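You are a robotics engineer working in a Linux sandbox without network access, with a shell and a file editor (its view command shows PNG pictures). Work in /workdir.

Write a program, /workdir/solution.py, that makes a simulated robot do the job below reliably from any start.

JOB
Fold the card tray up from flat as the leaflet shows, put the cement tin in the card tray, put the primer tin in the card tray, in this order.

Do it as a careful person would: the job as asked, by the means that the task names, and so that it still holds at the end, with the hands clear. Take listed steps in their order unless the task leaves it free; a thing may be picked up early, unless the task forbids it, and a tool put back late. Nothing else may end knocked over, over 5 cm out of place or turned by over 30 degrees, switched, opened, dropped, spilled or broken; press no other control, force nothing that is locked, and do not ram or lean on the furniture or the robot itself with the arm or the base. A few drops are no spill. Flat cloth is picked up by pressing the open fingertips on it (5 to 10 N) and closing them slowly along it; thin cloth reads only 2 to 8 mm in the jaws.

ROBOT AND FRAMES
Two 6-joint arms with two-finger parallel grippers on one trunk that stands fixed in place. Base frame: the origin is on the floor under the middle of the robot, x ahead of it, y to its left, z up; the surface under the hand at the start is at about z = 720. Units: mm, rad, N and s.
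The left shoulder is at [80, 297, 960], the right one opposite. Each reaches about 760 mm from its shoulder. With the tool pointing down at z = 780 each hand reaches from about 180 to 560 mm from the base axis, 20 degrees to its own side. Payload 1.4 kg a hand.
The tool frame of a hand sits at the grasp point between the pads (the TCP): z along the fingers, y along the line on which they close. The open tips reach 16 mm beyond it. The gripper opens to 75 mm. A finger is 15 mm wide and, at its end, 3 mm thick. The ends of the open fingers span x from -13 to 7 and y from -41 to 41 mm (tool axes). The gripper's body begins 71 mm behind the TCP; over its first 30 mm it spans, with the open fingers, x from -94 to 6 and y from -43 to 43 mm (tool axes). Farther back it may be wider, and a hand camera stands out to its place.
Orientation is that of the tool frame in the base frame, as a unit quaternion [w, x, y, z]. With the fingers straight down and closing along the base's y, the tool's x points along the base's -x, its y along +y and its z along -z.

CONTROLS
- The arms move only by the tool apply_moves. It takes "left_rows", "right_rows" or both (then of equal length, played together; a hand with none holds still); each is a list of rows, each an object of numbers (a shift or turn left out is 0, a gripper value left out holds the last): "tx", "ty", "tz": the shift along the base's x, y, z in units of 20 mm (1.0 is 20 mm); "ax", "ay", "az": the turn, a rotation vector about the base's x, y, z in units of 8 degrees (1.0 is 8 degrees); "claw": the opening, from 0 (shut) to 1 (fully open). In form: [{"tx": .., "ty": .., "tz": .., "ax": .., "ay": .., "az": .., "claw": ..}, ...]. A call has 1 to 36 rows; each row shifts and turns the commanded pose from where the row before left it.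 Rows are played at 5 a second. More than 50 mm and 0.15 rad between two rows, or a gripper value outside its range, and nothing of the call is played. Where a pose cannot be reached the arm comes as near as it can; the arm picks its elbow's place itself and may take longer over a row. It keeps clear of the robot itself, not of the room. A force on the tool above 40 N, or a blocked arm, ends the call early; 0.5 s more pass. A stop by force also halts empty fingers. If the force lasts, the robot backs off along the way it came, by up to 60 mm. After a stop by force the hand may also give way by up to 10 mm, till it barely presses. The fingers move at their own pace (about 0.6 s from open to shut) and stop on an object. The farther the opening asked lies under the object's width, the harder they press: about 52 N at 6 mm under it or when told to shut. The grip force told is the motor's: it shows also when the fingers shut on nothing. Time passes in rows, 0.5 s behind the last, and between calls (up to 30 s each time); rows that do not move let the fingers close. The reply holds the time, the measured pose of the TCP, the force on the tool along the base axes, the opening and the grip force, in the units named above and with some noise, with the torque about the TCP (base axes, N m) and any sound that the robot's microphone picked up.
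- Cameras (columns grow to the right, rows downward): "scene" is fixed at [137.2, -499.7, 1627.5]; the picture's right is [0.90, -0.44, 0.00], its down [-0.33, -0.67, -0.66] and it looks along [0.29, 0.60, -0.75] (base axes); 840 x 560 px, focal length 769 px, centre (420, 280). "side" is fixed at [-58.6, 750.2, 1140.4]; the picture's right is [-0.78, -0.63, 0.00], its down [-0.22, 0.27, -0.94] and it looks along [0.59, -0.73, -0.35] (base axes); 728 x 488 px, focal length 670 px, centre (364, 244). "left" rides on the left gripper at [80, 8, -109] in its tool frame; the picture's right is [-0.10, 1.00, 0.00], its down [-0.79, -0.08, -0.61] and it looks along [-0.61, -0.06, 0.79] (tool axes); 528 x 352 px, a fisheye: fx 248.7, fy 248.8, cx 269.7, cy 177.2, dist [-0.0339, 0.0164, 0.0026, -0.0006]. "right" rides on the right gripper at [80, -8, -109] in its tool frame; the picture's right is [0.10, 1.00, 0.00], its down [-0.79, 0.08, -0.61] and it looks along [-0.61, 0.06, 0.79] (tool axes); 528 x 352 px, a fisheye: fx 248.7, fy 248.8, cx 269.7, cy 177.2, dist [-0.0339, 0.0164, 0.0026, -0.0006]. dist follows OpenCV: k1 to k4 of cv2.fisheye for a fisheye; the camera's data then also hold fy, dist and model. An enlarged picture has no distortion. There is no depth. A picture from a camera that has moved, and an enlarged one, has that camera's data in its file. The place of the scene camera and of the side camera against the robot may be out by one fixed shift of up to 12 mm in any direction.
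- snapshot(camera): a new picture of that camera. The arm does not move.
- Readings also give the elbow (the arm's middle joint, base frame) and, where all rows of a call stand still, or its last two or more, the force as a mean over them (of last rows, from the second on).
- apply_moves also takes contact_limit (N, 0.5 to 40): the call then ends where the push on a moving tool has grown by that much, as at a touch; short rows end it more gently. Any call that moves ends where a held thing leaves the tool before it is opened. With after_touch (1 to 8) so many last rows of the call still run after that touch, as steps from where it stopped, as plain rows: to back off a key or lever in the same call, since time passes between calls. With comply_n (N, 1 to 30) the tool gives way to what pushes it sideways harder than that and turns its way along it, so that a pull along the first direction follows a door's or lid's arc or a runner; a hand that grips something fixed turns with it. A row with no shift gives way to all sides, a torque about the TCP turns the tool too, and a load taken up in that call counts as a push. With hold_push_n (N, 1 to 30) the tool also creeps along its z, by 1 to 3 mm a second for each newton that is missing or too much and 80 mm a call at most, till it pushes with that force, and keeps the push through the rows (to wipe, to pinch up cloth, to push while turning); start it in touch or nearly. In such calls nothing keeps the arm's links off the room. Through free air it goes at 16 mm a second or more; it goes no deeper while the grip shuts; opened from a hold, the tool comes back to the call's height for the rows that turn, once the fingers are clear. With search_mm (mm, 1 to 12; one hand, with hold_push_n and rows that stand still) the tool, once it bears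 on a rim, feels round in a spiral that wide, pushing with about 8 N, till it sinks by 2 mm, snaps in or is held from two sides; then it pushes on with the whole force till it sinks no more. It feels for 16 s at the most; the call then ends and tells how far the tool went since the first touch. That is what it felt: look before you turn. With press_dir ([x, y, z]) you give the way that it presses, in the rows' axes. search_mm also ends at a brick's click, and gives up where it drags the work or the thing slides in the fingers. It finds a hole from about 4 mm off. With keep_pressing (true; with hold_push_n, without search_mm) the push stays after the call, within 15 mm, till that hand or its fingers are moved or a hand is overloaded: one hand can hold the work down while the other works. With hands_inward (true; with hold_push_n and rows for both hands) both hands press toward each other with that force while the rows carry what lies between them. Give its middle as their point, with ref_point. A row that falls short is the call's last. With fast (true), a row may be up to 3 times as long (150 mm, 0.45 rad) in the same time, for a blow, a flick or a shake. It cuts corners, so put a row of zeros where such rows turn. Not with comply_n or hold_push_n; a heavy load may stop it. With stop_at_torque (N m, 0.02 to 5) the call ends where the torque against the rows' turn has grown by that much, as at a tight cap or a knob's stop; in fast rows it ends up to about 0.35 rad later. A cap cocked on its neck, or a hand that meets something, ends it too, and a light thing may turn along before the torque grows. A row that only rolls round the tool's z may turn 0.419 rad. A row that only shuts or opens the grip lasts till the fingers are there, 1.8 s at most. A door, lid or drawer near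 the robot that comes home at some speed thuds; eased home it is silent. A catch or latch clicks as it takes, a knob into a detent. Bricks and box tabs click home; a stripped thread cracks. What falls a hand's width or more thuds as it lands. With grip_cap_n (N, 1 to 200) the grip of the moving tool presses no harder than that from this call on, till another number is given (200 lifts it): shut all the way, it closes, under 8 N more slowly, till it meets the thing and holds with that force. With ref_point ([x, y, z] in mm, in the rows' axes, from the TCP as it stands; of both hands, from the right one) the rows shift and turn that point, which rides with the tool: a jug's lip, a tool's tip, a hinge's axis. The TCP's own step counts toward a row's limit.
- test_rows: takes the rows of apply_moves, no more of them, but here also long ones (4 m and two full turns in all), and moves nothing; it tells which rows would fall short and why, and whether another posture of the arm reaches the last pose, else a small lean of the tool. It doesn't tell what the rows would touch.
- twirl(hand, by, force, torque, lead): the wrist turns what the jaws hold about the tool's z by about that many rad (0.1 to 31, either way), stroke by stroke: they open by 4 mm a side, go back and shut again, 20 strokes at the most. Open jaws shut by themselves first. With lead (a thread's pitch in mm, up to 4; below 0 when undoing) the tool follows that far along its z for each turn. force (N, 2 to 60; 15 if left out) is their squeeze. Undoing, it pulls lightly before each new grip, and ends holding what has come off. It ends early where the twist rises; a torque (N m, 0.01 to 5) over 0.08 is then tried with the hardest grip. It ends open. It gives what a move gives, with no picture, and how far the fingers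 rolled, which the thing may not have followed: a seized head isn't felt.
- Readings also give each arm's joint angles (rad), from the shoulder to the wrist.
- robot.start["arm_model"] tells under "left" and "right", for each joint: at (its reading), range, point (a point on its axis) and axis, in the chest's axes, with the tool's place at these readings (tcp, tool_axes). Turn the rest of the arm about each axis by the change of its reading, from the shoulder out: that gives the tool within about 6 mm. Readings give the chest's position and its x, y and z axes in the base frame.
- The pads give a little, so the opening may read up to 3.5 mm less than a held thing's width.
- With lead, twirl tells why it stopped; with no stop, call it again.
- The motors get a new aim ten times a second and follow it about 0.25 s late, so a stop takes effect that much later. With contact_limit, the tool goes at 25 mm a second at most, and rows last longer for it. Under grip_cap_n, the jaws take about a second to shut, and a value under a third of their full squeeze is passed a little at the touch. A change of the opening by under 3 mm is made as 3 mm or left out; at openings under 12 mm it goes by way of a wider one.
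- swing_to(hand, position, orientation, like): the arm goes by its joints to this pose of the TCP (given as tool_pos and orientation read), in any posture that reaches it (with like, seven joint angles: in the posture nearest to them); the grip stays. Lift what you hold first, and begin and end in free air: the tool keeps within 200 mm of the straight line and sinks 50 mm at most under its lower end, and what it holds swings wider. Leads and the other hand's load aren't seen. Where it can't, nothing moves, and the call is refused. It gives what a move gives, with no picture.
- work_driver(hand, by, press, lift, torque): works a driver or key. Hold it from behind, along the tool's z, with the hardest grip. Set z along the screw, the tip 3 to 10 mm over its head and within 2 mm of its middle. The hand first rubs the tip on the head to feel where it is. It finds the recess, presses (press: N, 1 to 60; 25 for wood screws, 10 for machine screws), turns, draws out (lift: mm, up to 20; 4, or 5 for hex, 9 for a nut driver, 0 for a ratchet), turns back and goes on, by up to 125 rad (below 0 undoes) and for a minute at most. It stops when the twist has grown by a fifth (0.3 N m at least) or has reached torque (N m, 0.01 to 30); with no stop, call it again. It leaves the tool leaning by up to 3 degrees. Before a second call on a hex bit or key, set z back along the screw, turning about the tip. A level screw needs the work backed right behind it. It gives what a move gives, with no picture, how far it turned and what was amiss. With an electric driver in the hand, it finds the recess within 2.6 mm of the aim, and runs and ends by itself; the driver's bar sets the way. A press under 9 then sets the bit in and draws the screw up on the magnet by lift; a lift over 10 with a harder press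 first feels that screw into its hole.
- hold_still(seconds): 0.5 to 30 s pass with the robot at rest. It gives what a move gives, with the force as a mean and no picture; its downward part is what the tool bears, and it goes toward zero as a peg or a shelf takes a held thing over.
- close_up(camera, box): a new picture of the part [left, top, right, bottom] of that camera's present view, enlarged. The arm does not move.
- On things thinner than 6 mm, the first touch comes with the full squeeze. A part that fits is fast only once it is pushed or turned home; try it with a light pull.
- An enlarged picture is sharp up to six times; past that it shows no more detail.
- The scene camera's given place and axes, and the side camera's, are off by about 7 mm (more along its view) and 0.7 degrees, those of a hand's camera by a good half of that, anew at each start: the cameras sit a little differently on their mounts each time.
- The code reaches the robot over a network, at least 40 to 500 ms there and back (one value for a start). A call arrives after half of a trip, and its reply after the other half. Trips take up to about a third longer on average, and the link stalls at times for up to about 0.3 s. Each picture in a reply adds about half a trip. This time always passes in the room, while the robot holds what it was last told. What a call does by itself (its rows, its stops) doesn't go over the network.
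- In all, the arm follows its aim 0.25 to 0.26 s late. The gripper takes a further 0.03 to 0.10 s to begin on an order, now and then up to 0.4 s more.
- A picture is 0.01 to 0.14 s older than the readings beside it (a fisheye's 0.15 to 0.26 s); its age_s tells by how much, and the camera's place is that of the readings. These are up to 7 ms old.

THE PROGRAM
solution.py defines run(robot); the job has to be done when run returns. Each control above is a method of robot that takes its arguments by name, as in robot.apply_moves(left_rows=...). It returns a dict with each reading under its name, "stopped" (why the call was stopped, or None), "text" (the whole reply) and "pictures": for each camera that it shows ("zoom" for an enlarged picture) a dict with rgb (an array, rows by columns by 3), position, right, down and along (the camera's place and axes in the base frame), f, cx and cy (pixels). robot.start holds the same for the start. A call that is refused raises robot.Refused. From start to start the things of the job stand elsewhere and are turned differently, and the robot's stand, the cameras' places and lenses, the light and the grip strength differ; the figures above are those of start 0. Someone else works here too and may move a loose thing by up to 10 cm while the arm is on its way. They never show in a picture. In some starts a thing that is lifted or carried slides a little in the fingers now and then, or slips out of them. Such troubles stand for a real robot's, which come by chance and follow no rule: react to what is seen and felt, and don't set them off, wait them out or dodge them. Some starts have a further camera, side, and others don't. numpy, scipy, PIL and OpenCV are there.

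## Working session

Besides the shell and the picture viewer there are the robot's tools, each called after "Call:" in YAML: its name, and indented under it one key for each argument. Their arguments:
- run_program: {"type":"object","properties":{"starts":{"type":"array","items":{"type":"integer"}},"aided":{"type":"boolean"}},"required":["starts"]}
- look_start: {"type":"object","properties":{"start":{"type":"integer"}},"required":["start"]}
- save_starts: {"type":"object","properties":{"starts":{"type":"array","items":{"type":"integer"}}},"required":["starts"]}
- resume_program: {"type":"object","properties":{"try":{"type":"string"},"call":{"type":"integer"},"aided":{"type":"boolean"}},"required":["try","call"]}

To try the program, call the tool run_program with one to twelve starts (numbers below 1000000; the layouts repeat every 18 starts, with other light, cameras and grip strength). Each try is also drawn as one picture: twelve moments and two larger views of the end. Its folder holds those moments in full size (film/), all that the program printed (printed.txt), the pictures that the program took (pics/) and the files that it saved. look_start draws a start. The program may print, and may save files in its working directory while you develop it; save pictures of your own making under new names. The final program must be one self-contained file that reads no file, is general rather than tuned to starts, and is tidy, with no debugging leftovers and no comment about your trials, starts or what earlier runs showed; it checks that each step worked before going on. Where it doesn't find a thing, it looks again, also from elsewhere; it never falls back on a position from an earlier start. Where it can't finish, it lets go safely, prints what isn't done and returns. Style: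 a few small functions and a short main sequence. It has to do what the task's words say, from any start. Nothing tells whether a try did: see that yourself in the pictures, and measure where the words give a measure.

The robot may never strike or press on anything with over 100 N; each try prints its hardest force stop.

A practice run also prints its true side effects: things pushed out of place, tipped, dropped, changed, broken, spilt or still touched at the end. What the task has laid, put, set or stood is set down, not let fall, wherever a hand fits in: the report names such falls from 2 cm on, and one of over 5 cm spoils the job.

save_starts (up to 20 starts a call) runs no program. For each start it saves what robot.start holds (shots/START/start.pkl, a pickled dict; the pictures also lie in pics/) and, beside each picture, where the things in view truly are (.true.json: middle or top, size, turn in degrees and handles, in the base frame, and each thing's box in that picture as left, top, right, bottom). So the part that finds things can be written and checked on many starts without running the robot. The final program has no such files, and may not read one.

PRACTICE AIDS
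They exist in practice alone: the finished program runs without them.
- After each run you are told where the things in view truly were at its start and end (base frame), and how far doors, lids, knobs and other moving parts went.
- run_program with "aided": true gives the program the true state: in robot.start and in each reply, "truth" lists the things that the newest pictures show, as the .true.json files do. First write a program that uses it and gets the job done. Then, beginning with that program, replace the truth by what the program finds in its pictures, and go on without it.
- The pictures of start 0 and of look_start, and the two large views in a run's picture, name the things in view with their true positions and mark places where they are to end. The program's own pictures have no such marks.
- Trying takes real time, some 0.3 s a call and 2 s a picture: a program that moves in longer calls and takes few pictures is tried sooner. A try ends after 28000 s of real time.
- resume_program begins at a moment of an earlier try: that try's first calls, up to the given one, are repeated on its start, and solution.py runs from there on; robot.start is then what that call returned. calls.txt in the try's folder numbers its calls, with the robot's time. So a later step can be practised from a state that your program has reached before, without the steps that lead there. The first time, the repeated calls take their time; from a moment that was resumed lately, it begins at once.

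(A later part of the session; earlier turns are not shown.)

Call:
run_program:
  starts: [0,1,2,3,4,5]
  aided: true

```text
start 0: the program ran to its end; ended at 707 s after 480 calls; force stops 0; side effects: none; picture: runs/057_start0/film.png
truly, at the start (base frame, mm): card tray middle [538.0, 239.0, 721.0], turned -98.0 degrees; cement tin middle [449.0, -167.0, 764.0], turned 1.0 degrees; card tray inside top [542.0, 238.0, 723.0], turned -98.0 degrees; primer tin middle [446.0, -67.0, 764.0], turned 1.0 degrees; card tray front wall middle [463.0, 249.0, 721.0], turned to -0.0 degrees (shut 90.0, open 0.0); card tray right front ear middle [447.0, 123.0, 721.0], turned to 0.0 degrees (shut 90.0, open 0.0); blue t-shirt middle [564.0, -406.0, 765.0], its own corners (two of the hem, then the upper outer ends) [[663.0, -450.0, 722.0], [630.0, -431.0, 721.0], [660.0, -366.0, 750.0], [661.0, -381.0, 724.0]], the middle of its top edge [505.0, -384.0, 798.0], 12% lying open; card tray left front ear middle [483.0, 375.0, 721.0], turned to 0.0 degrees (shut 90.0, open 0.0); card tray right outer wall middle [519.0, 107.0, 721.0], turned to 0.0 degrees (shut 90.0, open 0.0); card tray right wall top middle [515.0, 80.0, 721.0], turned to -0.0 degrees (shut 90.0, open 0.0); card tray left outer wall middle [557.0, 370.0, 721.0], turned to 0.0 degrees (shut 90.0, open 0.0); card tray right inner wall middle [511.0, 54.0, 721.0], turned to -0.0 degrees (shut 90.0, open 0.0); card tray back wall middle [613.0, 228.0, 721.0], turned to -0.0 degrees (shut 90.0, open 0.0); card tray left wall top middle [561.0, 397.0, 721.0], turned to -0.0 degrees (shut 90.0, open 0.0); card tray right back ear middle [593.0, 102.0, 721.0], turned to 0.0 degrees (shut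 90.0, open 0.0); card tray left inner wall middle [565.0, 423.0, 721.0], turned to -0.0 degrees (shut 90.0, open 0.0)
truly, at the end (base frame, mm): card tray middle [426.0, 193.0, 721.0], turned -80.0 degrees; cement tin middle [420.0, 221.0, 758.0], turned 39.0 degrees; card tray inside top [430.0, 194.0, 723.0], turned -80.0 degrees; primer tin middle [430.0, 133.0, 758.0], turned 20.0 degrees; tin board middle [447.0, -117.0, 724.0], turned 1.0 degrees; card tray left wall top middle [408.0, 297.0, 769.0], turned to 92.5 degrees (shut 90.0, open 0.0); card tray left outer wall middle [407.0, 300.0, 746.0], turned to 89.4 degrees (shut 90.0, open 0.0); card tray left front ear middle [379.0, 292.0, 744.0], turned to 89.4 degrees (shut 90.0, open 0.0); card tray left inner wall middle [409.0, 293.0, 746.0], turned to 86.7 degrees (shut 90.0, open 0.0); card tray left back ear middle [437.0, 302.0, 744.0], turned to 89.4 degrees (shut 90.0, open 0.0); card tray right wall top middle [444.0, 90.0, 769.0], turned to 91.0 degrees (shut 90.0, open 0.0); card tray right front ear middle [415.0, 85.0, 744.0], turned to 89.4 degrees (shut 90.0, open 0.0); card tray right outer wall middle [445.0, 86.0, 746.0], turned to 89.4 degrees (shut 90.0, open 0.0); card tray right inner wall middle [444.0, 93.0, 746.0], turned to 88.1 degrees (shut 90.0, open 0.0); card tray right back ear middle [474.0, 95.0, 744.0], turned to 89.4 degrees (shut 90.0, open 0.0); card tray front wall middle [375.0, 184.0, 746.0], turned to 89.5 degrees (shut 90.0, open 0.0)
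truly, parts that move: card tray front wall turns from 90 (shut) to 0 (open) degrees: -0 at the start, -0.1 to 139.3 on the way, 89.5 at the end; card tray right front ear turns from 90 (shut) to 0 (open) degrees: 0 at the start, -3.9 to 145.5 on the way, 89.4 at the end; card tray left front ear turns from 90 (shut) to 0 (open) degrees: 0 at the start, -6.4 to 153.5 on the way, 89.4 at the end; card tray right outer wall turns from 90 (shut) to 0 (open) degrees: 0 at the start, -1.2 to 90.7 on the way, 89.4 at the end; card tray right wall top turns from 90 (shut) to 0 (open) degrees: -0 at the start, -0 to 99.7 on the way, 91 at the end; card tray left outer wall turns from 90 (shut) to 0 (open) degrees: 0 at the start, 0 to 90.6 on the way, 89.4 at the end; card tray right inner wall turns from 90 (shut) to 0 (open) degrees: -0 at the start, -0 to 108.5 on the way, 88.1 at the end; card tray back wall turns from 90 (shut) to 0 (open) degrees: -0 at the start, -0 to 126.6 on the way, 89.3 at the end

start 1: the program ran to its end; ended at 831 s after 520 calls; force stops 0; side effects: none; picture: runs/057_start1/film.png
truly, at the start (base frame, mm): card tray middle [427.0, 320.0, 721.0], turned -101.0 degrees; cement tin middle [460.0, -123.0, 764.0], turned 63.0 degrees; card tray inside top [431.0, 319.0, 723.0], turned -101.0 degrees; primer tin middle [371.0, -77.0, 764.0], turned 63.0 degrees; blue t-shirt middle [513.0, -406.0, 765.0], its own corners (two of the hem, then the upper outer ends) [[613.0, -450.0, 722.0], [580.0, -431.0, 721.0], [610.0, -366.0, 750.0], [610.0, -381.0, 724.0]], the middle of its top edge [455.0, -384.0, 798.0], 12% lying open; card tray front wall middle [353.0, 335.0, 721.0], turned to -0.0 degrees (shut 90.0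, open 0.0); card tray right front ear middle [330.0, 210.0, 721.0], turned to 0.0 degrees (shut 90.0, open 0.0); card tray right outer wall middle [402.0, 190.0, 721.0], turned to 0.0 degrees (shut 90.0, open 0.0); card tray left front ear middle [379.0, 459.0, 721.0], turned to 0.0 degrees (shut 90.0, open 0.0); card tray right wall top middle [396.0, 163.0, 721.0], turned to -0.0 degrees (shut 90.0, open 0.0); card tray back wall middle [501.0, 306.0, 721.0], turned to -0.0 degrees (shut 90.0, open 0.0); card tray right inner wall middle [391.0, 137.0, 721.0], turned to -0.0 degrees (shut 90.0, open 0.0); card tray left outer wall middle [453.0, 450.0, 721.0], turned to 0.0 degrees (shut 90.0, open 0.0); card tray right back ear middle [475.0, 181.0, 721.0], turned to 0.0 degrees (shut 90.0, open 0.0); card tray left wall top middle [458.0, 477.0, 721.0], turned to -0.0 degrees (shut 90.0, open 0.0); card tray left back ear middle [524.0, 431.0, 721.0], turned to 0.0 degrees (shut 90.0, open 0.0)
truly, at the end (base frame, mm): card tray middle [370.0, 186.0, 721.0], turned -80.0 degrees; cement tin middle [366.0, 214.0, 758.0], turned 98.0 degrees; card tray inside top [374.0, 186.0, 723.0], turned -80.0 degrees; primer tin middle [376.0, 129.0, 758.0], turned 79.0 degrees; tin board middle [415.0, -100.0, 724.0], turned 63.0 degrees; card tray left wall top middle [353.0, 290.0, 769.0], turned to 92.4 degrees (shut 90.0, open 0.0); card tray left outer wall middle [352.0, 293.0, 746.0], turned to 89.4 degrees (shut 90.0, open 0.0); card tray left inner wall middle [353.0, 286.0, 746.0], turned to 86.8 degrees (shut 90.0, open 0.0); card tray left front ear middle [324.0, 285.0, 744.0], turned to 89.4 degrees (shut 90.0, open 0.0); card tray left back ear middle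 [382.0, 294.0, 744.0], turned to 89.4 degrees (shut 90.0, open 0.0); card tray right wall top middle [388.0, 82.0, 769.0], turned to 92.3 degrees (shut 90.0, open 0.0); card tray right front ear middle [358.0, 77.0, 744.0], turned to 89.4 degrees (shut 90.0, open 0.0); card tray right outer wall middle [388.0, 79.0, 746.0], turned to 89.4 degrees (shut 90.0, open 0.0); card tray right inner wall middle [387.0, 86.0, 746.0], turned to 86.9 degrees (shut 90.0, open 0.0); card tray right back ear middle [417.0, 87.0, 744.0], turned to 89.4 degrees (shut 90.0, open 0.0); card tray front wall middle [319.0, 177.0, 746.0], turned to 89.5 degrees (shut 90.0, open 0.0)
truly, parts that move: card tray front wall turns from 90 (shut) to 0 (open) degrees: -0 at the start, -0 to 139.2 on the way, 89.5 at the end; card tray right front ear turns from 90 (shut) to 0 (open) degrees: 0 at the start, -3.6 to 149 on the way, 89.4 at the end; card tray right outer wall turns from 90 (shut) to 0 (open) degrees: 0 at the start, -1.7 to 90.6 on the way, 89.4 at the end; card tray left front ear turns from 90 (shut) to 0 (open) degrees: 0 at the start, -6.3 to 147.8 on the way, 89.4 at the end; card tray right wall top turns from 90 (shut) to 0 (open) degrees: -0 at the start, -0 to 95.5 on the way, 92.3 at the end; card tray back wall turns from 90 (shut) to 0 (open) degrees: -0 at the start, -0 to 127.1 on the way, 89.7 at the end; card tray right inner wall turns from 90 (shut) to 0 (open) degrees: -0 at the start, -0 to 100.5 on the way, 86.9 at the end; card tray left outer wall turns from 90 (shut) to 0 (open) degrees: 0 at the start, 0 to 90.6 on the way, 89.4 at the end

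start 2: the program ran to its end; ended at 763 s after 642 calls; force stops 0; side effects: none; picture: runs/057_start2/film.png
truly, at the start (base frame, mm): card tray middle [470.0, 183.0, 721.0], turned -90.0 degrees; cement tin middle [418.0, -167.0, 764.0], turned -148.0 degrees; card tray inside top [474.0, 183.0, 723.0], turned -90.0 degrees; primer tin middle [472.0, -251.0, 764.0], turned -148.0 degrees; card tray left front ear middle [396.0, 310.0, 721.0], turned to 0.0 degrees (shut 90.0, open 0.0); blue t-shirt middle [513.0, -506.0, 765.0], its own corners (two of the hem, then the upper outer ends) [[613.0, -550.0, 722.0], [580.0, -531.0, 721.0], [610.0, -466.0, 750.0], [610.0, -481.0, 724.0]], the middle of its top edge [455.0, -484.0, 798.0], 12% lying open; card tray left inner wall middle [470.0, 369.0, 721.0], turned to -0.0 degrees (shut 90.0, open 0.0); card tray left wall top middle [470.0, 343.0, 721.0], turned to -0.0 degrees (shut 90.0, open 0.0); card tray left outer wall middle [470.0, 315.0, 721.0], turned to 0.0 degrees (shut 90.0, open 0.0); tin board middle [445.0, -209.0, 724.0], turned -148.0 degrees; card tray front wall middle [395.0, 183.0, 721.0], turned to -0.0 degrees (shut 90.0, open 0.0); card tray left back ear middle [544.0, 310.0, 721.0], turned to 0.0 degrees (shut 90.0, open 0.0)
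truly, at the end (base frame, mm): card tray middle [432.0, 274.0, 722.0], turned 106.0 degrees; cement tin middle [418.0, -167.0, 764.0], turned -148.0 degrees; card tray inside top [428.0, 273.0, 723.0], turned 106.0 degrees; primer tin middle [472.0, -251.0, 764.0], turned -148.0 degrees; card tray right inner wall middle [399.0, 390.0, 776.0], turned to 62.9 degrees (shut 90.0, open 0.0); card tray right wall top middle [393.0, 409.0, 761.0], turned to 38.1 degrees (shut 90.0, open 0.0); card tray right back ear middle [363.0, 367.0, 751.0], turned to 80.5 degrees (shut 90.0, open 0.0); card tray right outer wall middle [398.0, 394.0, 739.0], turned to 48.0 degrees (shut 90.0, open 0.0); card tray right front ear middle [440.0, 389.0, 751.0], turned to 81.2 degrees (shut 90.0, open 0.0); tin board middle [445.0, -209.0, 724.0], turned -148.0 degrees; card tray back wall middle [373.0, 257.0, 743.0], turned to 65.5 degrees (shut 90.0, open 0.0); card tray front wall middle [490.0, 291.0, 744.0], turned to 68.4 degrees (shut 90.0, open 0.0); card tray left inner wall middle [484.0, 95.0, 722.0], turned to 0.1 degrees (shut 90.0, open 0.0); card tray left back ear middle [423.0, 158.0, 751.0], turned to 80.0 degrees (shut 90.0, open 0.0); card tray left front ear middle [500.0, 181.0, 751.0], turned to 81.2 degrees (shut 90.0, open 0.0); card tray left wall top middle [476.0, 120.0, 722.0], turned to 0.3 degrees (shut 90.0, open 0.0)
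truly, parts that move: card tray left front ear turns from 90 (shut) to 0 (open) degrees: 0 at the start, -8.9 to 153.8 on the way, 81.2 at the end; card tray left inner wall turns from 90 (shut) to 0 (open) degrees: -0 at the start, -0 to 0.2 on the way, 0.1 at the end; card tray left wall top turns from 90 (shut) to 0 (open) degrees: -0 at the start, -0 to 0.3 on the way, 0.3 at the end; card tray left outer wall turns from 90 (shut) to 0 (open) degrees: 0 at the start, -0.1 to 9.9 on the way, -0 at the end; card tray front wall turns from 90 (shut) to 0 (open) degrees: -0 at the start, -0 to 139.6 on the way, 68.4 at the end; card tray left back ear turns from 90 (shut) to 0 (open) degrees: 0 at the start, -0.6 to 151.4 on the way, 80 at the end; card tray right front ear turns from 90 (shut) to 0 (open) degrees: 0 at the start, -4.4 to 154.1 on the way, 81.2 at the end; card tray back wall turns from 90 (shut) to 0 (open) degrees: -0 at the start, -0 to 127.2 on the way, 65.5 at the end
close_first_end: the tab did not click
close_first_end: the left hand cannot reach [494. 351. 800.]
close_first_end: the left hand cannot reach [495. 357. 799.]
close_first_end: the left hand cannot reach [508. 354. 798.]
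close_first_end: the left hand cannot reach [509. 351. 798.]
close_first_end FAILED call 642 762s

start 3: the program ran to its end; ended at 301 s after 160 calls; force stops 0; side effects: none; picture: runs/057_start3/film.png
truly, at the start (base frame, mm): card tray middle [515.0, 175.0, 721.0], turned -96.0 degrees; cement tin middle [521.0, -180.0, 764.0], turned 138.0 degrees; card tray inside top [519.0, 175.0, 723.0], turned -96.0 degrees; primer tin middle [453.0, -254.0, 764.0], turned 138.0 degrees; blue t-shirt middle [563.0, -506.0, 765.0], its own corners (two of the hem, then the upper outer ends) [[663.0, -550.0, 722.0], [630.0, -531.0, 721.0], [660.0, -466.0, 750.0], [660.0, -481.0, 724.0]], the middle of its top edge [505.0, -484.0, 798.0], 12% lying open; card tray left front ear middle [454.0, 309.0, 721.0], turned to 0.0 degrees (shut 90.0, open 0.0); tin board middle [487.0, -217.0, 724.0], turned 138.0 degrees; card tray left inner wall middle [534.0, 360.0, 721.0], turned to -0.0 degrees (shut 90.0, open 0.0); card tray left wall top middle [531.0, 334.0, 721.0], turned to -0.0 degrees (shut 90.0, open 0.0); card tray left outer wall middle [528.0, 307.0, 721.0], turned to 0.0 degrees (shut 90.0, open 0.0); card tray front wall middle [440.0, 183.0, 721.0], turned to -0.0 degrees (shut 90.0, open 0.0)
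truly, at the end (base frame, mm): card tray middle [382.0, 484.0, 721.0], turned 98.0 degrees; cement tin middle [521.0, -180.0, 764.0], turned 138.0 degrees; card tray inside top [378.0, 483.0, 723.0], turned 98.0 degrees; primer tin middle [453.0, -254.0, 764.0], turned 138.0 degrees; card tray front wall middle [439.0, 492.0, 745.0], turned to 75.1 degrees (shut 90.0, open 0.0); card tray back wall middle [307.0, 473.0, 721.0], turned to -1.5 degrees (shut 90.0, open 0.0); card tray left back ear middle [327.0, 347.0, 721.0], turned to 1.3 degrees (shut 90.0, open 0.0); card tray left front ear middle [458.0, 366.0, 743.0], turned to -1.4 degrees (shut 90.0, open 0.0); card tray right back ear middle [291.0, 599.0, 721.0], turned to 0.1 degrees (shut 90.0, open 0.0); card tray right front ear middle [421.0, 618.0, 743.0], turned to -1.1 degrees (shut 90.0, open 0.0); card tray left outer wall middle [401.0, 353.0, 722.0], turned to 0.1 degrees (shut 90.0, open 0.0); card tray right outer wall middle [363.0, 615.0, 722.0], turned to 0.0 degrees (shut 90.0, open 0.0); tin board middle [487.0, -217.0, 724.0], turned 138.0 degrees; card tray left wall top middle [405.0, 326.0, 722.0], turned to 0.1 degrees (shut 90.0, open 0.0); card tray right wall top middle [359.0, 642.0, 722.0], turned to 0.1 degrees (shut 90.0, open 0.0); card tray left inner wall middle [409.0, 299.0, 722.0], turned to 0.1 degrees (shut 90.0, open 0.0)
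truly, parts that move: card tray left front ear turns from 90 (shut) to 0 (open) degrees: 0 at the start, -7.2 to 0 on the way, -1.4 at the end; card tray left inner wall turns from 90 (shut) to 0 (open) degrees: -0 at the start, -0 to 0.1 on the way, 0.1 at the end; card tray left wall top turns from 90 (shut) to 0 (open) degrees: -0 at the start, -0 to 0.2 on the way, 0.1 at the end; card tray left outer wall turns from 90 (shut) to 0 (open) degrees: 0 at the start, 0 to 5.4 on the way, 0.1 at the end; card tray front wall turns from 90 (shut) to 0 (open) degrees: -0 at the start, -0 to 140 on the way, 75.1 at the end; card tray right front ear turns from 90 (shut) to 0 (open) degrees: 0 at the start, -4.8 to 0.1 on the way, -1.1 at the end; card tray right outer wall turns from 90 (shut) to 0 (open) degrees: 0 at the start, -1.1 to 0.4 on the way, 0 at the end; card tray left back ear turns from 90 (shut) to 0 (open) degrees: 0 at the start, 0 to 3.7 on the way, 1.3 at the end
fold_first_wall: the left hand cannot reach [377. 561. 738.]
fold_second_wall: the left jaws read 0.0 mm, not 2.1
fold_second_wall: the left jaws read 0.0 mm, not 2.1
fold_second_wall: the left jaws read 0.0 mm, not 2.1
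fold_second_wall: the left jaws read 0.0 mm, not 2.1
fold_second_wall: the left jaws read 0.0 mm, not 2.1
fold_second_wall FAILED call 160 300s

start 4: the program ran to its end; ended at 860 s after 631 calls; force stops 0; side effects: none; picture: runs/057_start4/film.png
truly, at the start (base frame, mm): card tray middle [406.0, 227.0, 721.0], turned -74.0 degrees; cement tin middle [454.0, -227.0, 764.0], turned -49.0 degrees; card tray inside top [410.0, 228.0, 723.0], turned -74.0 degrees; primer tin middle [530.0, -161.0, 764.0], turned -49.0 degrees; blue t-shirt middle [464.0, -506.0, 765.0], its own corners (two of the hem, then the upper outer ends) [[563.0, -550.0, 722.0], [530.0, -531.0, 721.0], [560.0, -466.0, 750.0], [561.0, -481.0, 724.0]], the middle of its top edge [405.0, -484.0, 798.0], 12% lying open; card tray front wall middle [334.0, 206.0, 721.0], turned to -0.0 degrees (shut 90.0, open 0.0); card tray right front ear middle [371.0, 84.0, 721.0], turned to 0.0 degrees (shut 90.0, open 0.0); card tray right outer wall middle [444.0, 100.0, 721.0], turned to 0.0 degrees (shut 90.0, open 0.0); card tray right wall top middle [451.0, 74.0, 721.0], turned to -0.0 degrees (shut 90.0, open 0.0); card tray back wall middle [479.0, 248.0, 721.0], turned to -0.0 degrees (shut 90.0, open 0.0); card tray left front ear middle [299.0, 328.0, 721.0], turned to 0.0 degrees (shut 90.0, open 0.0); card tray right inner wall middle [459.0, 48.0, 721.0], turned to -0.0 degrees (shut 90.0, open 0.0); card tray right back ear middle [513.0, 126.0, 721.0], turned to 0.0 degrees (shut 90.0, open 0.0); card tray left outer wall middle [369.0, 354.0, 721.0], turned to 0.0 degrees (shut 90.0, open 0.0); card tray left wall top middle [361.0, 380.0, 721.0], turned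 to -0.0 degrees (shut 90.0, open 0.0); card tray left back ear middle [441.0, 370.0, 721.0], turned to 0.0 degrees (shut 90.0, open 0.0)
truly, at the end (base frame, mm): card tray middle [353.0, 192.0, 721.0], turned -80.0 degrees; cement tin middle [350.0, 219.0, 758.0], turned 2.0 degrees; card tray inside top [357.0, 193.0, 723.0], turned -80.0 degrees; primer tin middle [361.0, 137.0, 758.0], turned -10.0 degrees; card tray left wall top middle [334.0, 296.0, 769.0], turned to 92.7 degrees (shut 90.0, open 0.0); card tray left outer wall middle [333.0, 299.0, 746.0], turned to 89.4 degrees (shut 90.0, open 0.0); card tray left back ear middle [363.0, 301.0, 744.0], turned to 89.4 degrees (shut 90.0, open 0.0); card tray left inner wall middle [334.0, 292.0, 746.0], turned to 86.5 degrees (shut 90.0, open 0.0); card tray left front ear middle [305.0, 290.0, 744.0], turned to 89.4 degrees (shut 90.0, open 0.0); tin board middle [492.0, -194.0, 724.0], turned -49.0 degrees; card tray right wall top middle [372.0, 89.0, 770.0], turned to 86.7 degrees (shut 90.0, open 0.0); card tray right outer wall middle [372.0, 86.0, 746.0], turned to 89.4 degrees (shut 90.0, open 0.0); card tray right inner wall middle [371.0, 93.0, 747.0], turned to 92.4 degrees (shut 90.0, open 0.0); card tray back wall middle [404.0, 202.0, 746.0], turned to 89.4 degrees (shut 90.0, open 0.0); card tray front wall middle [302.0, 183.0, 746.0], turned to 89.8 degrees (shut 90.0, open 0.0); low wooden stool middle [613.0, 750.0, 790.0], turned -93.0 degrees
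truly, parts that move: card tray front wall turns from 90 (shut) to 0 (open) degrees: -0 at the start, -0 to 139.9 on the way, 89.8 at the end; card tray right front ear turns from 90 (shut) to 0 (open) degrees: 0 at the start, -4.5 to 152.6 on the way, 89.4 at the end; card tray right outer wall turns from 90 (shut) to 0 (open) degrees: 0 at the start, -1.4 to 90.7 on the way, 89.4 at the end; card tray right wall top turns from 90 (shut) to 0 (open) degrees: -0 at the start, -0 to 99.7 on the way, 86.7 at the end; card tray back wall turns from 90 (shut) to 0 (open) degrees: -0 at the start, -0 to 125.3 on the way, 89.4 at the end; card tray left front ear turns from 90 (shut) to 0 (open) degrees: 0 at the start, -8.1 to 153.2 on the way, 89.4 at the end; card tray right inner wall turns from 90 (shut) to 0 (open) degrees: -0 at the start, -0 to 104.9 on the way, 92.4 at the end; card tray right back ear turns from 90 (shut) to 0 (open) degrees: 0 at the start, -0.1 to 150.7 on the way, 89.4 at the end
fold_first_wall: the card is not where it was
fold_first_wall: the card does not slide to the edge
close_first_end: the tab did not click

start 5: the program ran to its end; ended at 634 s after 497 calls; force stops 0; side effects: none; picture: runs/057_start5/film.png
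truly, at the start (base frame, mm): card tray middle [393.0, 189.0, 721.0], turned -105.0 degrees; cement tin middle [367.0, -176.0, 764.0], turned -51.0 degrees; card tray inside top [397.0, 188.0, 723.0], turned -105.0 degrees; primer tin middle [444.0, -112.0, 764.0], turned -51.0 degrees; blue t-shirt middle [463.0, -406.0, 765.0], its own corners (two of the hem, then the upper outer ends) [[563.0, -450.0, 722.0], [530.0, -431.0, 721.0], [560.0, -366.0, 750.0], [560.0, -381.0, 724.0]], the middle of its top edge [405.0, -384.0, 798.0], 12% lying open; card tray front wall middle [320.0, 209.0, 721.0], turned to -0.0 degrees (shut 90.0, open 0.0); card tray back wall middle [466.0, 170.0, 721.0], turned to -0.0 degrees (shut 90.0, open 0.0); card tray right front ear middle [289.0, 86.0, 721.0], turned to 0.0 degrees (shut 90.0, open 0.0); card tray right outer wall middle [359.0, 61.0, 721.0], turned to 0.0 degrees (shut 90.0, open 0.0); card tray right wall top middle [352.0, 35.0, 721.0], turned to -0.0 degrees (shut 90.0, open 0.0); card tray left front ear middle [354.0, 331.0, 721.0], turned to 0.0 degrees (shut 90.0, open 0.0); card tray right back ear middle [432.0, 47.0, 721.0], turned to 0.0 degrees (shut 90.0, open 0.0); card tray left outer wall middle [427.0, 317.0, 721.0], turned to 0.0 degrees (shut 90.0, open 0.0); card tray right inner wall middle [345.0, 9.0, 721.0], turned to -0.0 degrees (shut 90.0, open 0.0); card tray left back ear middle [498.0, 293.0, 721.0], turned to 0.0 degrees (shut 90.0, open 0.0); card tray left wall top middle [434.0, 344.0, 721.0], turned to -0.0 degrees (shut 90.0, open 0.0)
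truly, at the end (base frame, mm): card tray middle [353.0, 192.0, 721.0], turned -80.0 degrees; cement tin middle [349.0, 219.0, 758.0], turned -11.0 degrees; card tray inside top [357.0, 192.0, 723.0], turned -80.0 degrees; primer tin middle [362.0, 138.0, 758.0], turned -21.0 degrees; tin board middle [406.0, -144.0, 724.0], turned -51.0 degrees; card tray left wall top middle [335.0, 295.0, 769.0], turned to 92.5 degrees (shut 90.0, open 0.0); card tray left outer wall middle [334.0, 299.0, 746.0], turned to 89.4 degrees (shut 90.0, open 0.0); card tray left back ear middle [364.0, 300.0, 744.0], turned to 89.4 degrees (shut 90.0, open 0.0); card tray left inner wall middle [335.0, 291.0, 746.0], turned to 86.6 degrees (shut 90.0, open 0.0); card tray left front ear middle [305.0, 290.0, 744.0], turned to 89.4 degrees (shut 90.0, open 0.0); card tray right wall top middle [372.0, 88.0, 769.0], turned to 91.3 degrees (shut 90.0, open 0.0); card tray right outer wall middle [372.0, 85.0, 746.0], turned to 89.4 degrees (shut 90.0, open 0.0); card tray right inner wall middle [371.0, 92.0, 746.0], turned to 87.8 degrees (shut 90.0, open 0.0); card tray right back ear middle [401.0, 93.0, 744.0], turned to 89.4 degrees (shut 90.0, open 0.0); card tray back wall middle [404.0, 201.0, 746.0], turned to 89.4 degrees (shut 90.0, open 0.0); blue t-shirt middle [463.0, -406.0, 765.0], its own corners (two of the hem, then the upper outer ends) [[563.0, -450.0, 722.0], [530.0, -431.0, 721.0], [560.0, -366.0, 750.0], [560.0, -381.0, 724.0]], the middle of its top edge [405.0, -384.0, 798.0], 12% lying open
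truly, parts that move: card tray front wall turns from 90 (shut) to 0 (open) degrees: -0 at the start, -0 to 138.8 on the way, 89.3 at the end; card tray back wall turns from 90 (shut) to 0 (open) degrees: -0 at the start, -0 to 125.2 on the way, 89.4 at the end; card tray right front ear turns from 90 (shut) to 0 (open) degrees: 0 at the start, -3.1 to 155.2 on the way, 89.4 at the end; card tray right outer wall turns from 90 (shut) to 0 (open) degrees: 0 at the start, -1 to 90.7 on the way, 89.4 at the end; card tray right wall top turns from 90 (shut) to 0 (open) degrees: -0 at the start, -0 to 99.6 on the way, 91.3 at the end; card tray left front ear turns from 90 (shut) to 0 (open) degrees: 0 at the start, -5.8 to 154.8 on the way, 89.4 at the end; card tray right back ear turns from 90 (shut) to 0 (open) degrees: 0 at the start, 0 to 153.8 on the way, 89.4 at the end; card tray left outer wall turns from 90 (shut) to 0 (open) degrees: 0 at the start, -0.2 to 90.6 on the way, 89.4 at the end
```

```bash
cd /workdir; grep -n "DONE\|stand clear\|=====" runs/057_start2/log.txt | cut -c1-200; echo; cut -c1-220 runs/057_start3/log.txt | grep -v "true" | head -70
```

```text
1:===== find_card
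3:DONE find_card True call 4 3s [470 183 721] -90.0 t0 
4:===== fold_first_wall
45:DONE fold_first_wall True call 44 78s [338 471 722] 91.0 t0 fw=74
46:===== fold_second_wall
66:DONE fold_second_wall True call 63 121s [389 383 721] 82.0 t0 bw=65 fw=74
67:===== fold_ears
127:DONE fold_ears True call 122 256s [391 254 721] 101.0 t0 bw=65 fw=74 lbe=79 lfe=81 rbe=80 rfe=81
128:===== close_first_end
305:   stand clear <run_path>.Trouble: the tab did not click
386:   stand clear <run_path>.Trouble: the left hand cannot reach [494. 351. 800.]
467:   stand clear <run_path>.Trouble: the left hand cannot reach [495. 357. 799.]
549:   stand clear <run_path>.Trouble: the left hand cannot reach [508. 354. 798.]
631:   stand clear <run_path>.Trouble: the left hand cannot reach [509. 351. 798.]
645:DONE close_first_end False call 642 762s [432 274 722] 106.0 t0 bw=65 fw=68 lbe=80 lfe=81 rbe=80 rfe=81 riw=62 row=48 rwt=38

===== find_card
1 3s l 10 [75] -> [ 13. 161. 180.] [ -0.   0. -57.] F [ 2.  1. -0.] o 74.9g0 
DONE find_card True call 4 3s [515 175 721] -96.0 t0 
===== fold_first_wall
5 8s l 13 [75] -> [-0. -2. 65.] [ -1.  -0. -57.] F [-9.  3.  0.] o 74.9g0 
7 11s l 5  -> [ 1. -2. 12.] [ -1.  -0. -57.] F [-0.  0.  1.] o 74.9g0 
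8 12s l 2  -> [-1.  2.  5.] [  0.   0. -57.] F [-0.  2. -0.] o 74.9g0 
9 13s l 3  -> [-1.  1.  2.] [  0.   0. -57.] F [1. 0. 2.] o 74.9g0 
10 14s l 4  -> [-1.  1.  0.] [  0.   0. -57.] F [ 1.  1. 10.] o 74.9g0 
11 22s l 36  -> [276. 145.  -0.] [  2.  -1. -57.] F [ 2. -3. 10.] o 74.9g0 
12 26s l 17  -> [406. 212.   1.] [  2.  -1. -57.] F [ 1. -4. 10.] o 74.9g0 
13 28s l 3  -> [108.  43.   1.] [  2.  -2. -57.] F [ 4.  2. 13.] o 74.9g0 
14 30s l 7  -> [107.  47.  62.] [  2.  -1. -57.] F [ 2.  2. -1.] o 74.9g0 
16 34s l 14 [75] -> [70. 54. 98.] [-10.   1. -56.] F [1. 1. 0.] o 74.9g0 
17 37s l 11  -> [ 79. 107.  34.] [-10. -44. -35.] F [ 1. -1.  0.] o 74.9g0 
19 38s l 4  -> [71. 64.  2.] [-10. -45. -35.] F [-0.  0.  0.] o 74.9g0 
20 40s l 2  -> [67. 56.  3.] [-11. -44. -35.] F [-0. -1.  1.] o 74.9g0 
21 41s l 2  -> [70. 54.  5.] [-10. -44. -35.] F [ 0.  1. -1.] o 74.9g0 
22 42s l 1  -> [71. 51.  9.] [-10. -44. -35.] F [-1.  2. -4.] o 74.9g0 
23 43s l 3 [0] -> [72. 47. 15.] [-10. -45. -33.] F [-0.  1.  0.] o 2.3g60 
25 45s l 3  -> [67. 44. 19.] [-10. -41. -39.] F [-1.  0.  2.] o 2.3g60 
   stand clear <run_path>.Trouble: the left hand cannot reach [377. 561. 738.]
26 46s l 4 [36] -> [77. 65. 19.] [ -9. -41. -38.] F [ 0.  0. -0.] o 36.1g0 
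27 49s l 11  -> [ 84.  78. 159.] [ -9. -41. -39.] F [ 1. -0. -3.] o 36.1g0 
28 54s l 20  -> [-12.  90. 217.] [ -0.  -1. -57.] F [4. 2. 0.] o 36.1g0 
29 56s r 4 [75] -> [-1004.    84.   198.] [ -1.  -0. -57.] F [0. 0. 1.] o 74.9g0 
30 58s r 11  -> [-633.   89.  217.] [  0.   0. -57.] F [2. 2. 0.] o 74.9g0 
31 60s l 5 [75] -> [  1. 118. 181.] [ -0.  -0. -57.] F [1. 1. 0.] o 74.9g0 
36 65s l 14 [75] -> [-128.   -3.  101.] [ -1.  -0. -57.] F [0. 0. 1.] o 74.9g0 
38 73s l 27 [75] -> [135.  -3. 103.] [  1.  -0. -57.] F [6. 6. 0.] o 74.9g0 
40 78s l 15 [75] -> [ 3. 17. 58.] [ -0.   0. -57.] F [ 2.  2. -0.] o 74.9g0 
42 80s l 5  -> [ 3. 14.  9.] [  0.  -0. -57.] F [1. 1. 0.] o 74.9g0 
43 81s l 2  -> [ 1. 15.  7.] [  0.  -0. -57.] F [0. 0. 0.] o 74.9g0 
44 82s l 3  -> [-0. 15.  2.] [ -0.  -0. -57.] F [-2.  0.  2.] o 74.9g0 
45 83s l 3  -> [-1. 15.  1.] [ -0.  -0. -57.] F [ 3.  1. 11.] o 74.9g0 
46 87s l 13  -> [-10.  62.   1.] [ -0.  -0. -57.] F [2. 0. 8.] o 74.9g0 
47 88s l 5  -> [-2. 24.  2.] [ -0.  -1. -57.] F [ 3. -1. 10.] o 74.9g0 
48 90s l 6  -> [-3. 28. 66.] [ -0.   0. -57.] F [ 0.  0. -1.] o 74.9g0 
50 94s l 12 [75] -> [ 70.  51. 100.] [ -9.  -0. -57.] F [ 2.  2. -0.] o 74.9g0 
51 97s l 11  -> [ 79. 104.  36.] [-10. -44. -35.] F [-0. -0.  1.] o 74.9g0 
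53 99s l 4  -> [73. 63.  5.] [ -9. -45. -35.] F [-0.  2.  1.] o 74.9g0 
54 100s l 2  -> [68. 54.  6.] [-10. -45. -35.] F [-0.  2. -0.] o 74.9g0 
55 101s l 2  -> [69. 53.  6.] [-10. -45. -35.] F [ 0. -0. -1.] o 74.9g0 
56 102s l 1  -> [70. 51.  9.] [-10. -44. -35.] F [ 1.  4. -3.] o 74.9g0 
57 104s l 3 [0] -> [72. 49. 12.] [-10. -45. -34.] F [ 0. -0. -0.] o 2.3g60 
59 105s l 3  -> [77. 29. 14.] [ -8. -42. -38.] F [-1. -0.  2.] o 2.3g60 
60 108s l 11  -> [75. 47. 14.] [-10.  20. -53.] F [-3. -4.  5.] o 2.3g60 
61 115s l 32  -> [-94. -82.  13.] [  6.   6. -57.] F [1. 1. 2.] o 1.9g60 
62 118s l 11  -> [78. 43. 22.] [ -9.  51. -25.] F [-4. -2. 22.] o 3.8g60 
63 122s l 14  -> [75. 54. 14.] [-10.  -6. -56.] F [-6. -0.  1.] o 1.9g60 
64 124s l 8  -> [17. 21. 13.] [-10.   3. -56.] F [ 2. -1.  0.] o 1.9g60 
65 125s l 3 [19] -> [74. 53. 14.] [ -9.  -5. -56.] F [-1. -0. -0.] o 19.0g0 
66 127s l 7 [36] -> [82. 56. 84.] [ -9.  -6. -56.] F [-0.  1. -1.] o 36.1g0 
67 129s l 6 [75] -> [-59.  -1.  97.] [ -0.   1. -57.] F [ 4. -1.  0.] o 74.9g0 
DONE fold_first_wall True call 68 129s [397 476 721] 90.0 t0 fw=75
===== fold_second_wall
69 138s l 36 [40] -> [ 73. 105.  59.] [-10. -38. -42.] F [ 1.  0. -0.] o 39.9g0 
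70 138s l 1  -> [ 72. 105.  59.] [-10. -38. -42.] F [1. 1. 1.] o 39.9g0 
72 140s l 4  -> [62. 67. 22.] [-10. -38. -41.] F [-0. -1.  2.] o 39.9g0 
73 141s l 2  -> [60. 62. 14.] [-10. -38. -41.] F [-0.  1.  1.] o 39.9g0 
74 142s l 2  -> [60. 61. 13.] [-10. -38. -42.] F [-1. -0.  1.] o 39.9g0 
75 144s l 3 [0] -> [60. 61. 12.] [-10. -38. -42.] F [-1. -1.  0.] o 0.0g46 
   stand clear <run_path>.Trouble: the left jaws read 0.0 mm, not 2.1
76 145s l 4 [36] -> [60. 61. 12.] [-10. -38. -41.] F [-0. -1.  1.] o 36.1g0 
77 148s l 10  -> [ 64.  72. 157.] [-10. -38. -42.] F [ 1.  0. -1.] o 36.1g0 
78 153s l 20  -> [ -5.  66. 214.] [ -0.   0. -57.] F [-3. -2. -2.] o 36.1g0 
79 154s r 4 [75] -> [-623.   66.  217.] [  0.  -0. -57.] F [ 0. -1.  0.] o 74.9g0 
80 155s r 1  -> [-624.   66.  218.] [  0.   0. -57.] F [1. 0. 0.] o 74.9g0 
81 157s l 5 [75] -> [  0. 104. 176.] [  0.   0. -57.] F [1. 2. 0.] o 74.9g0 
86 163s l 22 [75] -> [-129.   -1.   98.] [ -0.  -0. -57.] F [-1.  1.  0.] o 74.9g0 
```

View /workdir/runs/057_start0/film.png

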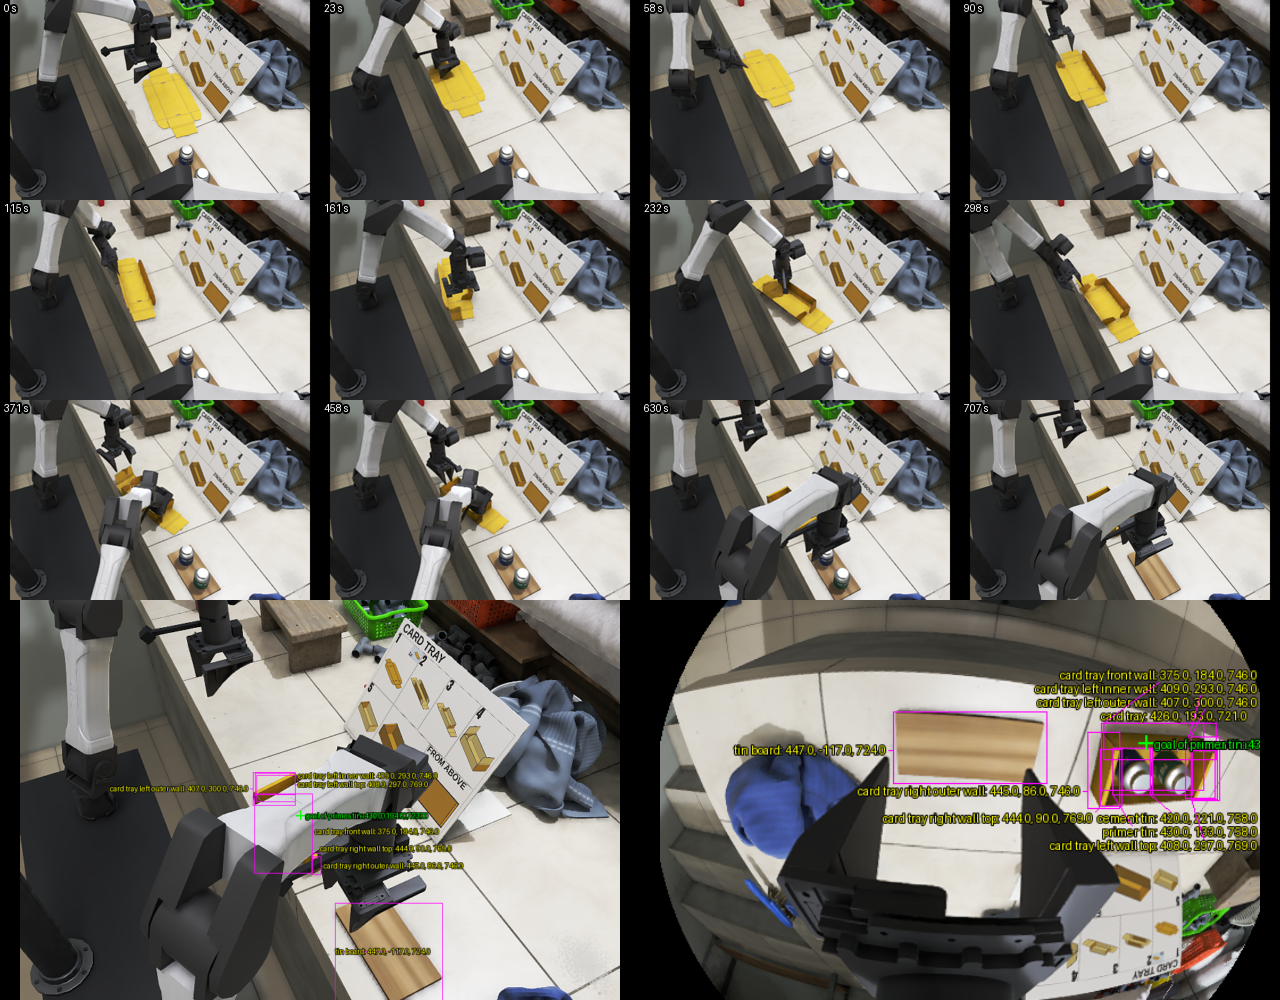

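```bash
cd /workdir && grep "LOOK" runs/057_start3/log.txt | cut -c1-200 | head -24; echo; grep "LOOK\|stand clear" runs/057_start4/log.txt | cut -c1-200 | head -44
```

```text
6 LOOK l  agree 0.99 cpu 0.2 [519.6 169.1  84.1]  | true [515 175 721] -96.0 t0 
15 LOOK l  agree 0.99 cpu 0.3 [382.5 498.5  91.2]  | true [383 497 721] -89.0 t0 
18 LOOK l  agree 0.97 cpu 0.2 [384.2 498.7  91.4]  | true [383 497 721] -89.0 t0 
24 LOOK l  agree 0.66 cpu 0.3 [401.9 494.3  90.4] w+=36 | true [401 496 724] -90.0 t2 fw=33
35 LOOK l  agree 0.79 cpu 0.3 [427.2 485.2  87.7] w+=33 | true [427 488 721] -93.0 t0 fw=15
37 LOOK l  agree 0.99 cpu 1.0 [426.  483.9  87.8] w+=40 e-+=-3 | true [427 488 721] -93.0 t0 fw=15
39 LOOK l  agree 0.97 cpu 1.0 [426.2 483.9  87.8] w+=22 w-=48 e+-=19 e-+=-2 | true [427 488 721] -93.0 t0 fw=15
41 LOOK l  agree 0.81 cpu 0.2 [426.5 484.3  87.7] w+=19 w-=48 e+-=19 | true [427 488 721] -93.0 t0 fw=15
49 LOOK l  agree 0.80 cpu 0.3 [386.7 478.6  88.8] w+=19 w-=48 e++=2 e+-=19 | true [388 481 721] -92.0 t0 fw=15
52 LOOK l  agree 0.56 cpu 0.2 [386.4 478.8  88.8] w+=19 w-=48 e++=2 e+-=19 | true [388 481 721] -92.0 t0 fw=15
58 LOOK l  agree 0.89 cpu 0.3 [388.4 476.7  88. ] w+=40 w-=47 e++=2 e+-=18 | true [397 482 724] -92.0 t2 fw=34
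68 LOOK l  agree 0.93 cpu 0.3 [396.2 475.1  90.2] w+=47 w-=74 e-+=18 | true [397 476 721] 90.0 t0 fw=75
71 LOOK l  agree 0.61 cpu 0.2 [395.3 475.7  90.3] w+=47 w-=73 e-+=18 | true [397 476 721] 90.0 t0 fw=75
85 LOOK l  agree 0.60 cpu 0.3 [387.7 478.5  93.5] w+=49 w-=72 e-+=20 | true [390 480 721] 93.0 t0 fw=75
87 LOOK l  agree 0.95 cpu 1.0 [386.7 476.7  93.7] w+=52 w-=72 e-+=24 | true [390 480 721] 93.0 t0 fw=75
89 LOOK l  agree 0.91 cpu 0.9 [387.3 477.4  93.6] w+=44 w-=73 e++=32 e-+=24 | true [390 480 721] 93.0 t0 fw=75
91 LOOK l  agree 0.60 cpu 0.2 [387.5 477.3  93.5] w+=44 w-=73 e++=31 e-+=24 | true [390 480 721] 93.0 t0 fw=75
105 LOOK l  agree 0.59 cpu 0.3 [382.2 479.2  95.5] w+=46 w-=74 e++=31 e-+=26 | true [387 483 721] 95.0 t0 fw=75
107 LOOK l  agree 0.95 cpu 1.0 [381.8 479.2  95.6] w+=52 w-=72 e++=31 e-+=24 | true [387 483 721] 95.0 t0 fw=75
109 LOOK l  agree 0.91 cpu 1.0 [382.3 480.   95.4] w+=44 w-=73 e++=33 e-+=24 | true [387 483 721] 95.0 t0 fw=75
111 LOOK l  agree 0.60 cpu 0.2 [382.6 479.9  95.4] w+=44 w-=73 e++=33 e-+=24 | true [387 483 721] 95.0 t0 fw=75
125 LOOK l  agree 0.59 cpu 0.3 [377.5 479.7  97.3] w+=48 w-=74 e++=33 e-+=27 | true [384 483 721] 96.0 t0 fw=75
127 LOOK l  agree 0.95 cpu 1.0 [377.4 479.7  97.4] w+=52 w-=72 e++=33 e-+=21 | true [384 483 721] 96.0 t0 fw=75
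129 LOOK l  agree 0.91 cpu 1.0 [378.  480.5  97.2] w+=42 w-=73 e++=33 e-+=21 | true [384 483 721] 96.0 t0 fw=75

6 LOOK l  agree 0.99 cpu 0.2 [412.8 231.7 106.3]  | true [406 227 721] -74.0 t0 
15 LOOK l FAILED agree 0.37 cpu 0.3 [296.1 482.3  90.2]  | true [302 431 721] -75.0 t0 
   stand clear <run_path>.Trouble: the card is not where it was
25 LOOK l  agree 0.99 cpu 0.3 [303.2 441.3 105.1]  | true [302 431 721] -75.0 t0 
27 LOOK l  agree 0.99 cpu 0.2 [302.9 439.6 105.2]  | true [302 431 721] -75.0 t0 
35 LOOK l  agree 0.99 cpu 0.3 [297.6 478.1 102.8]  | true [299 469 721] -77.0 t0 
37 LOOK l  agree 0.99 cpu 0.2 [297.8 477.5 102.8]  | true [299 469 721] -77.0 t0 
45 LOOK l  agree 0.99 cpu 0.3 [296.8 478.6 102.8]  | true [298 470 721] -77.0 t0 
47 LOOK l  agree 0.99 cpu 0.2 [296.6 478.5 102.8]  | true [298 470 721] -77.0 t0 
55 LOOK l  agree 0.99 cpu 0.3 [296.1 479.4 102.6]  | true [296 471 721] -77.0 t0 
57 LOOK l  agree 0.99 cpu 0.2 [296.1 479.4 102.6]  | true [296 471 721] -77.0 t0 
65 LOOK l  agree 0.99 cpu 0.3 [295.3 479.6 102.1]  | true [295 472 721] -78.0 t0 
67 LOOK l  agree 0.99 cpu 0.2 [295.3 479.6 102.2]  | true [295 472 721] -78.0 t0 
75 LOOK l  agree 0.99 cpu 0.3 [296.1 481.5 101.9]  | true [295 473 721] -78.0 t0 
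77 LOOK l  agree 0.99 cpu 0.2 [296.3 481.6 102. ]  | true [295 473 721] -78.0 t0 
85 LOOK l  agree 0.99 cpu 0.3 [297.1 478.6 101.8]  | true [295 472 721] -78.0 t0 
87 LOOK l  agree 0.99 cpu 0.2 [297.6 478.7 101.9]  | true [295 472 721] -78.0 t0 
95 LOOK l  agree 0.99 cpu 0.3 [296.7 479.7 101.6]  | true [294 472 721] -78.0 t0 
   stand clear <run_path>.Trouble: the card does not slide to the edge
105 LOOK l  agree 0.99 cpu 0.3 [298.1 478.2 101.7]  | true [294 472 721] -78.0 t0 
107 LOOK l  agree 0.99 cpu 0.2 [297.4 477.9 101.7]  | true [294 472 721] -78.0 t0 
115 LOOK l  agree 0.99 cpu 0.3 [292.1 481.9 100.7]  | true [289 476 721] -79.0 t0 
117 LOOK l  agree 0.99 cpu 0.2 [292.2 482.  100.7]  | true [289 476 721] -79.0 t0 
125 LOOK l  agree 0.99 cpu 0.3 [296.8 479.9 100. ]  | true [293 475 721] -80.0 t0 
127 LOOK l  agree 0.99 cpu 0.2 [296.7 479.9 100. ]  | true [293 475 721] -80.0 t0 
135 LOOK l  agree 0.99 cpu 0.3 [294.2 480.   99.3]  | true [290 475 721] -80.0 t0 
137 LOOK l  agree 0.99 cpu 0.2 [293.9 479.9  99.3]  | true [290 475 721] -80.0 t0 
145 LOOK l  agree 0.99 cpu 0.3 [296.9 479.6  98.4] e++=2 | true [293 475 721] -81.0 t0 
148 LOOK l  agree 0.98 cpu 0.2 [296.1 478.9  98.6] e++=2 | true [293 475 721] -81.0 t0 
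154 LOOK l  agree 0.52 cpu 0.3 [316.4 479.9  97.1] w+=36 e++=2 | true [311 476 724] -82.0 t3 fw=31
164 LOOK l  agree 0.97 cpu 0.3 [297.5 480.6  89.6] w-=77 | true [294 476 721] 90.0 t0 fw=75
167 LOOK l  agree 0.99 cpu 0.2 [297.  480.5  89.5] w-=77 | true [294 476 721] 90.0 t0 fw=75
173 LOOK l  agree 0.61 cpu 0.3 [315.2 477.9  87.4] w+=36 w-=77 | true [312 475 726] 88.0 t4 bw=29 fw=74
183 LOOK l  agree 0.98 cpu 0.3 [393.9 380.3  80.6] w+=67 w-=76 | true [389 377 721] 81.0 t0 bw=64 fw=74
185 LOOK l  agree 0.99 cpu 0.2 [394.6 381.4  81.1] w+=66 w-=75 | true [389 377 721] 81.0 t0 bw=64 fw=74
195 LOOK l  agree 0.96 cpu 0.5 [403.7 387.4  76.6] w+=66 w-=76 e--=83 | true [398 381 721] 77.0 t0 bw=64 fw=75 lfe=81
197 LOOK l  agree 0.97 cpu 0.2 [404.  387.4  76.7] w+=66 w-=76 e--=82 | true [398 381 721] 77.0 t0 bw=64 fw=75 lfe=81
207 LOOK l  agree 0.96 cpu 0.5 [397.7 397.1  80.3] w+=66 w-=76 e-+=82 e--=82 | true [389 391 721] 81.0 t0 bw=64 fw=75 lbe=80 lfe=81
209 LOOK l  agree 0.95 cpu 0.2 [394.9 396.7  80.8] w+=67 w-=75 e-+=82 e--=83 | true [389 391 721] 81.0 t0 bw=64 fw=75 lbe=80 lfe=81
218 LOOK l  agree 0.96 cpu 0.3 [402.2 267.6  99.8] w+=66 w-=75 e-+=82 e--=83 | true [393 263 721] 100.0 t0 bw=64 fw=74 lbe=80 lfe=80
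220 LOOK l  agree 0.98 cpu 0.2 [402.1 267.8  99.7] w+=66 w-=75 e-+=82 e--=83 | true [393 263 721] 100.0 t0 bw=64 fw=74 lbe=80 lfe=80
230 LOOK l  agree 0.93 cpu 0.5 [412.6 261.9 104.7] w+=66 w-=74 e+-=82 e-+=82 e--=83 | true [404 259 721] 104.0 t0 bw=64 fw=75 lbe=80 lfe=80 rfe=80
232 LOOK l  agree 0.93 cpu 0.2 [412.3 261.8 104.6] w+=66 w-=74 e+-=82 e-+=82 e--=83 | true [404 259 721] 104.0 t0 bw=64 fw=75 lbe=80 lfe=80 rfe=80
242 LOOK l  agree 0.94 cpu 0.5 [404.8 251.5  99.5] w+=66 w-=75 e++=81 e+-=82 e-+=82 e--=83 | true [394 249 721] 99.0 t0 bw=64 fw=75 lbe=80 lfe=80 rbe=79 rfe=80
```

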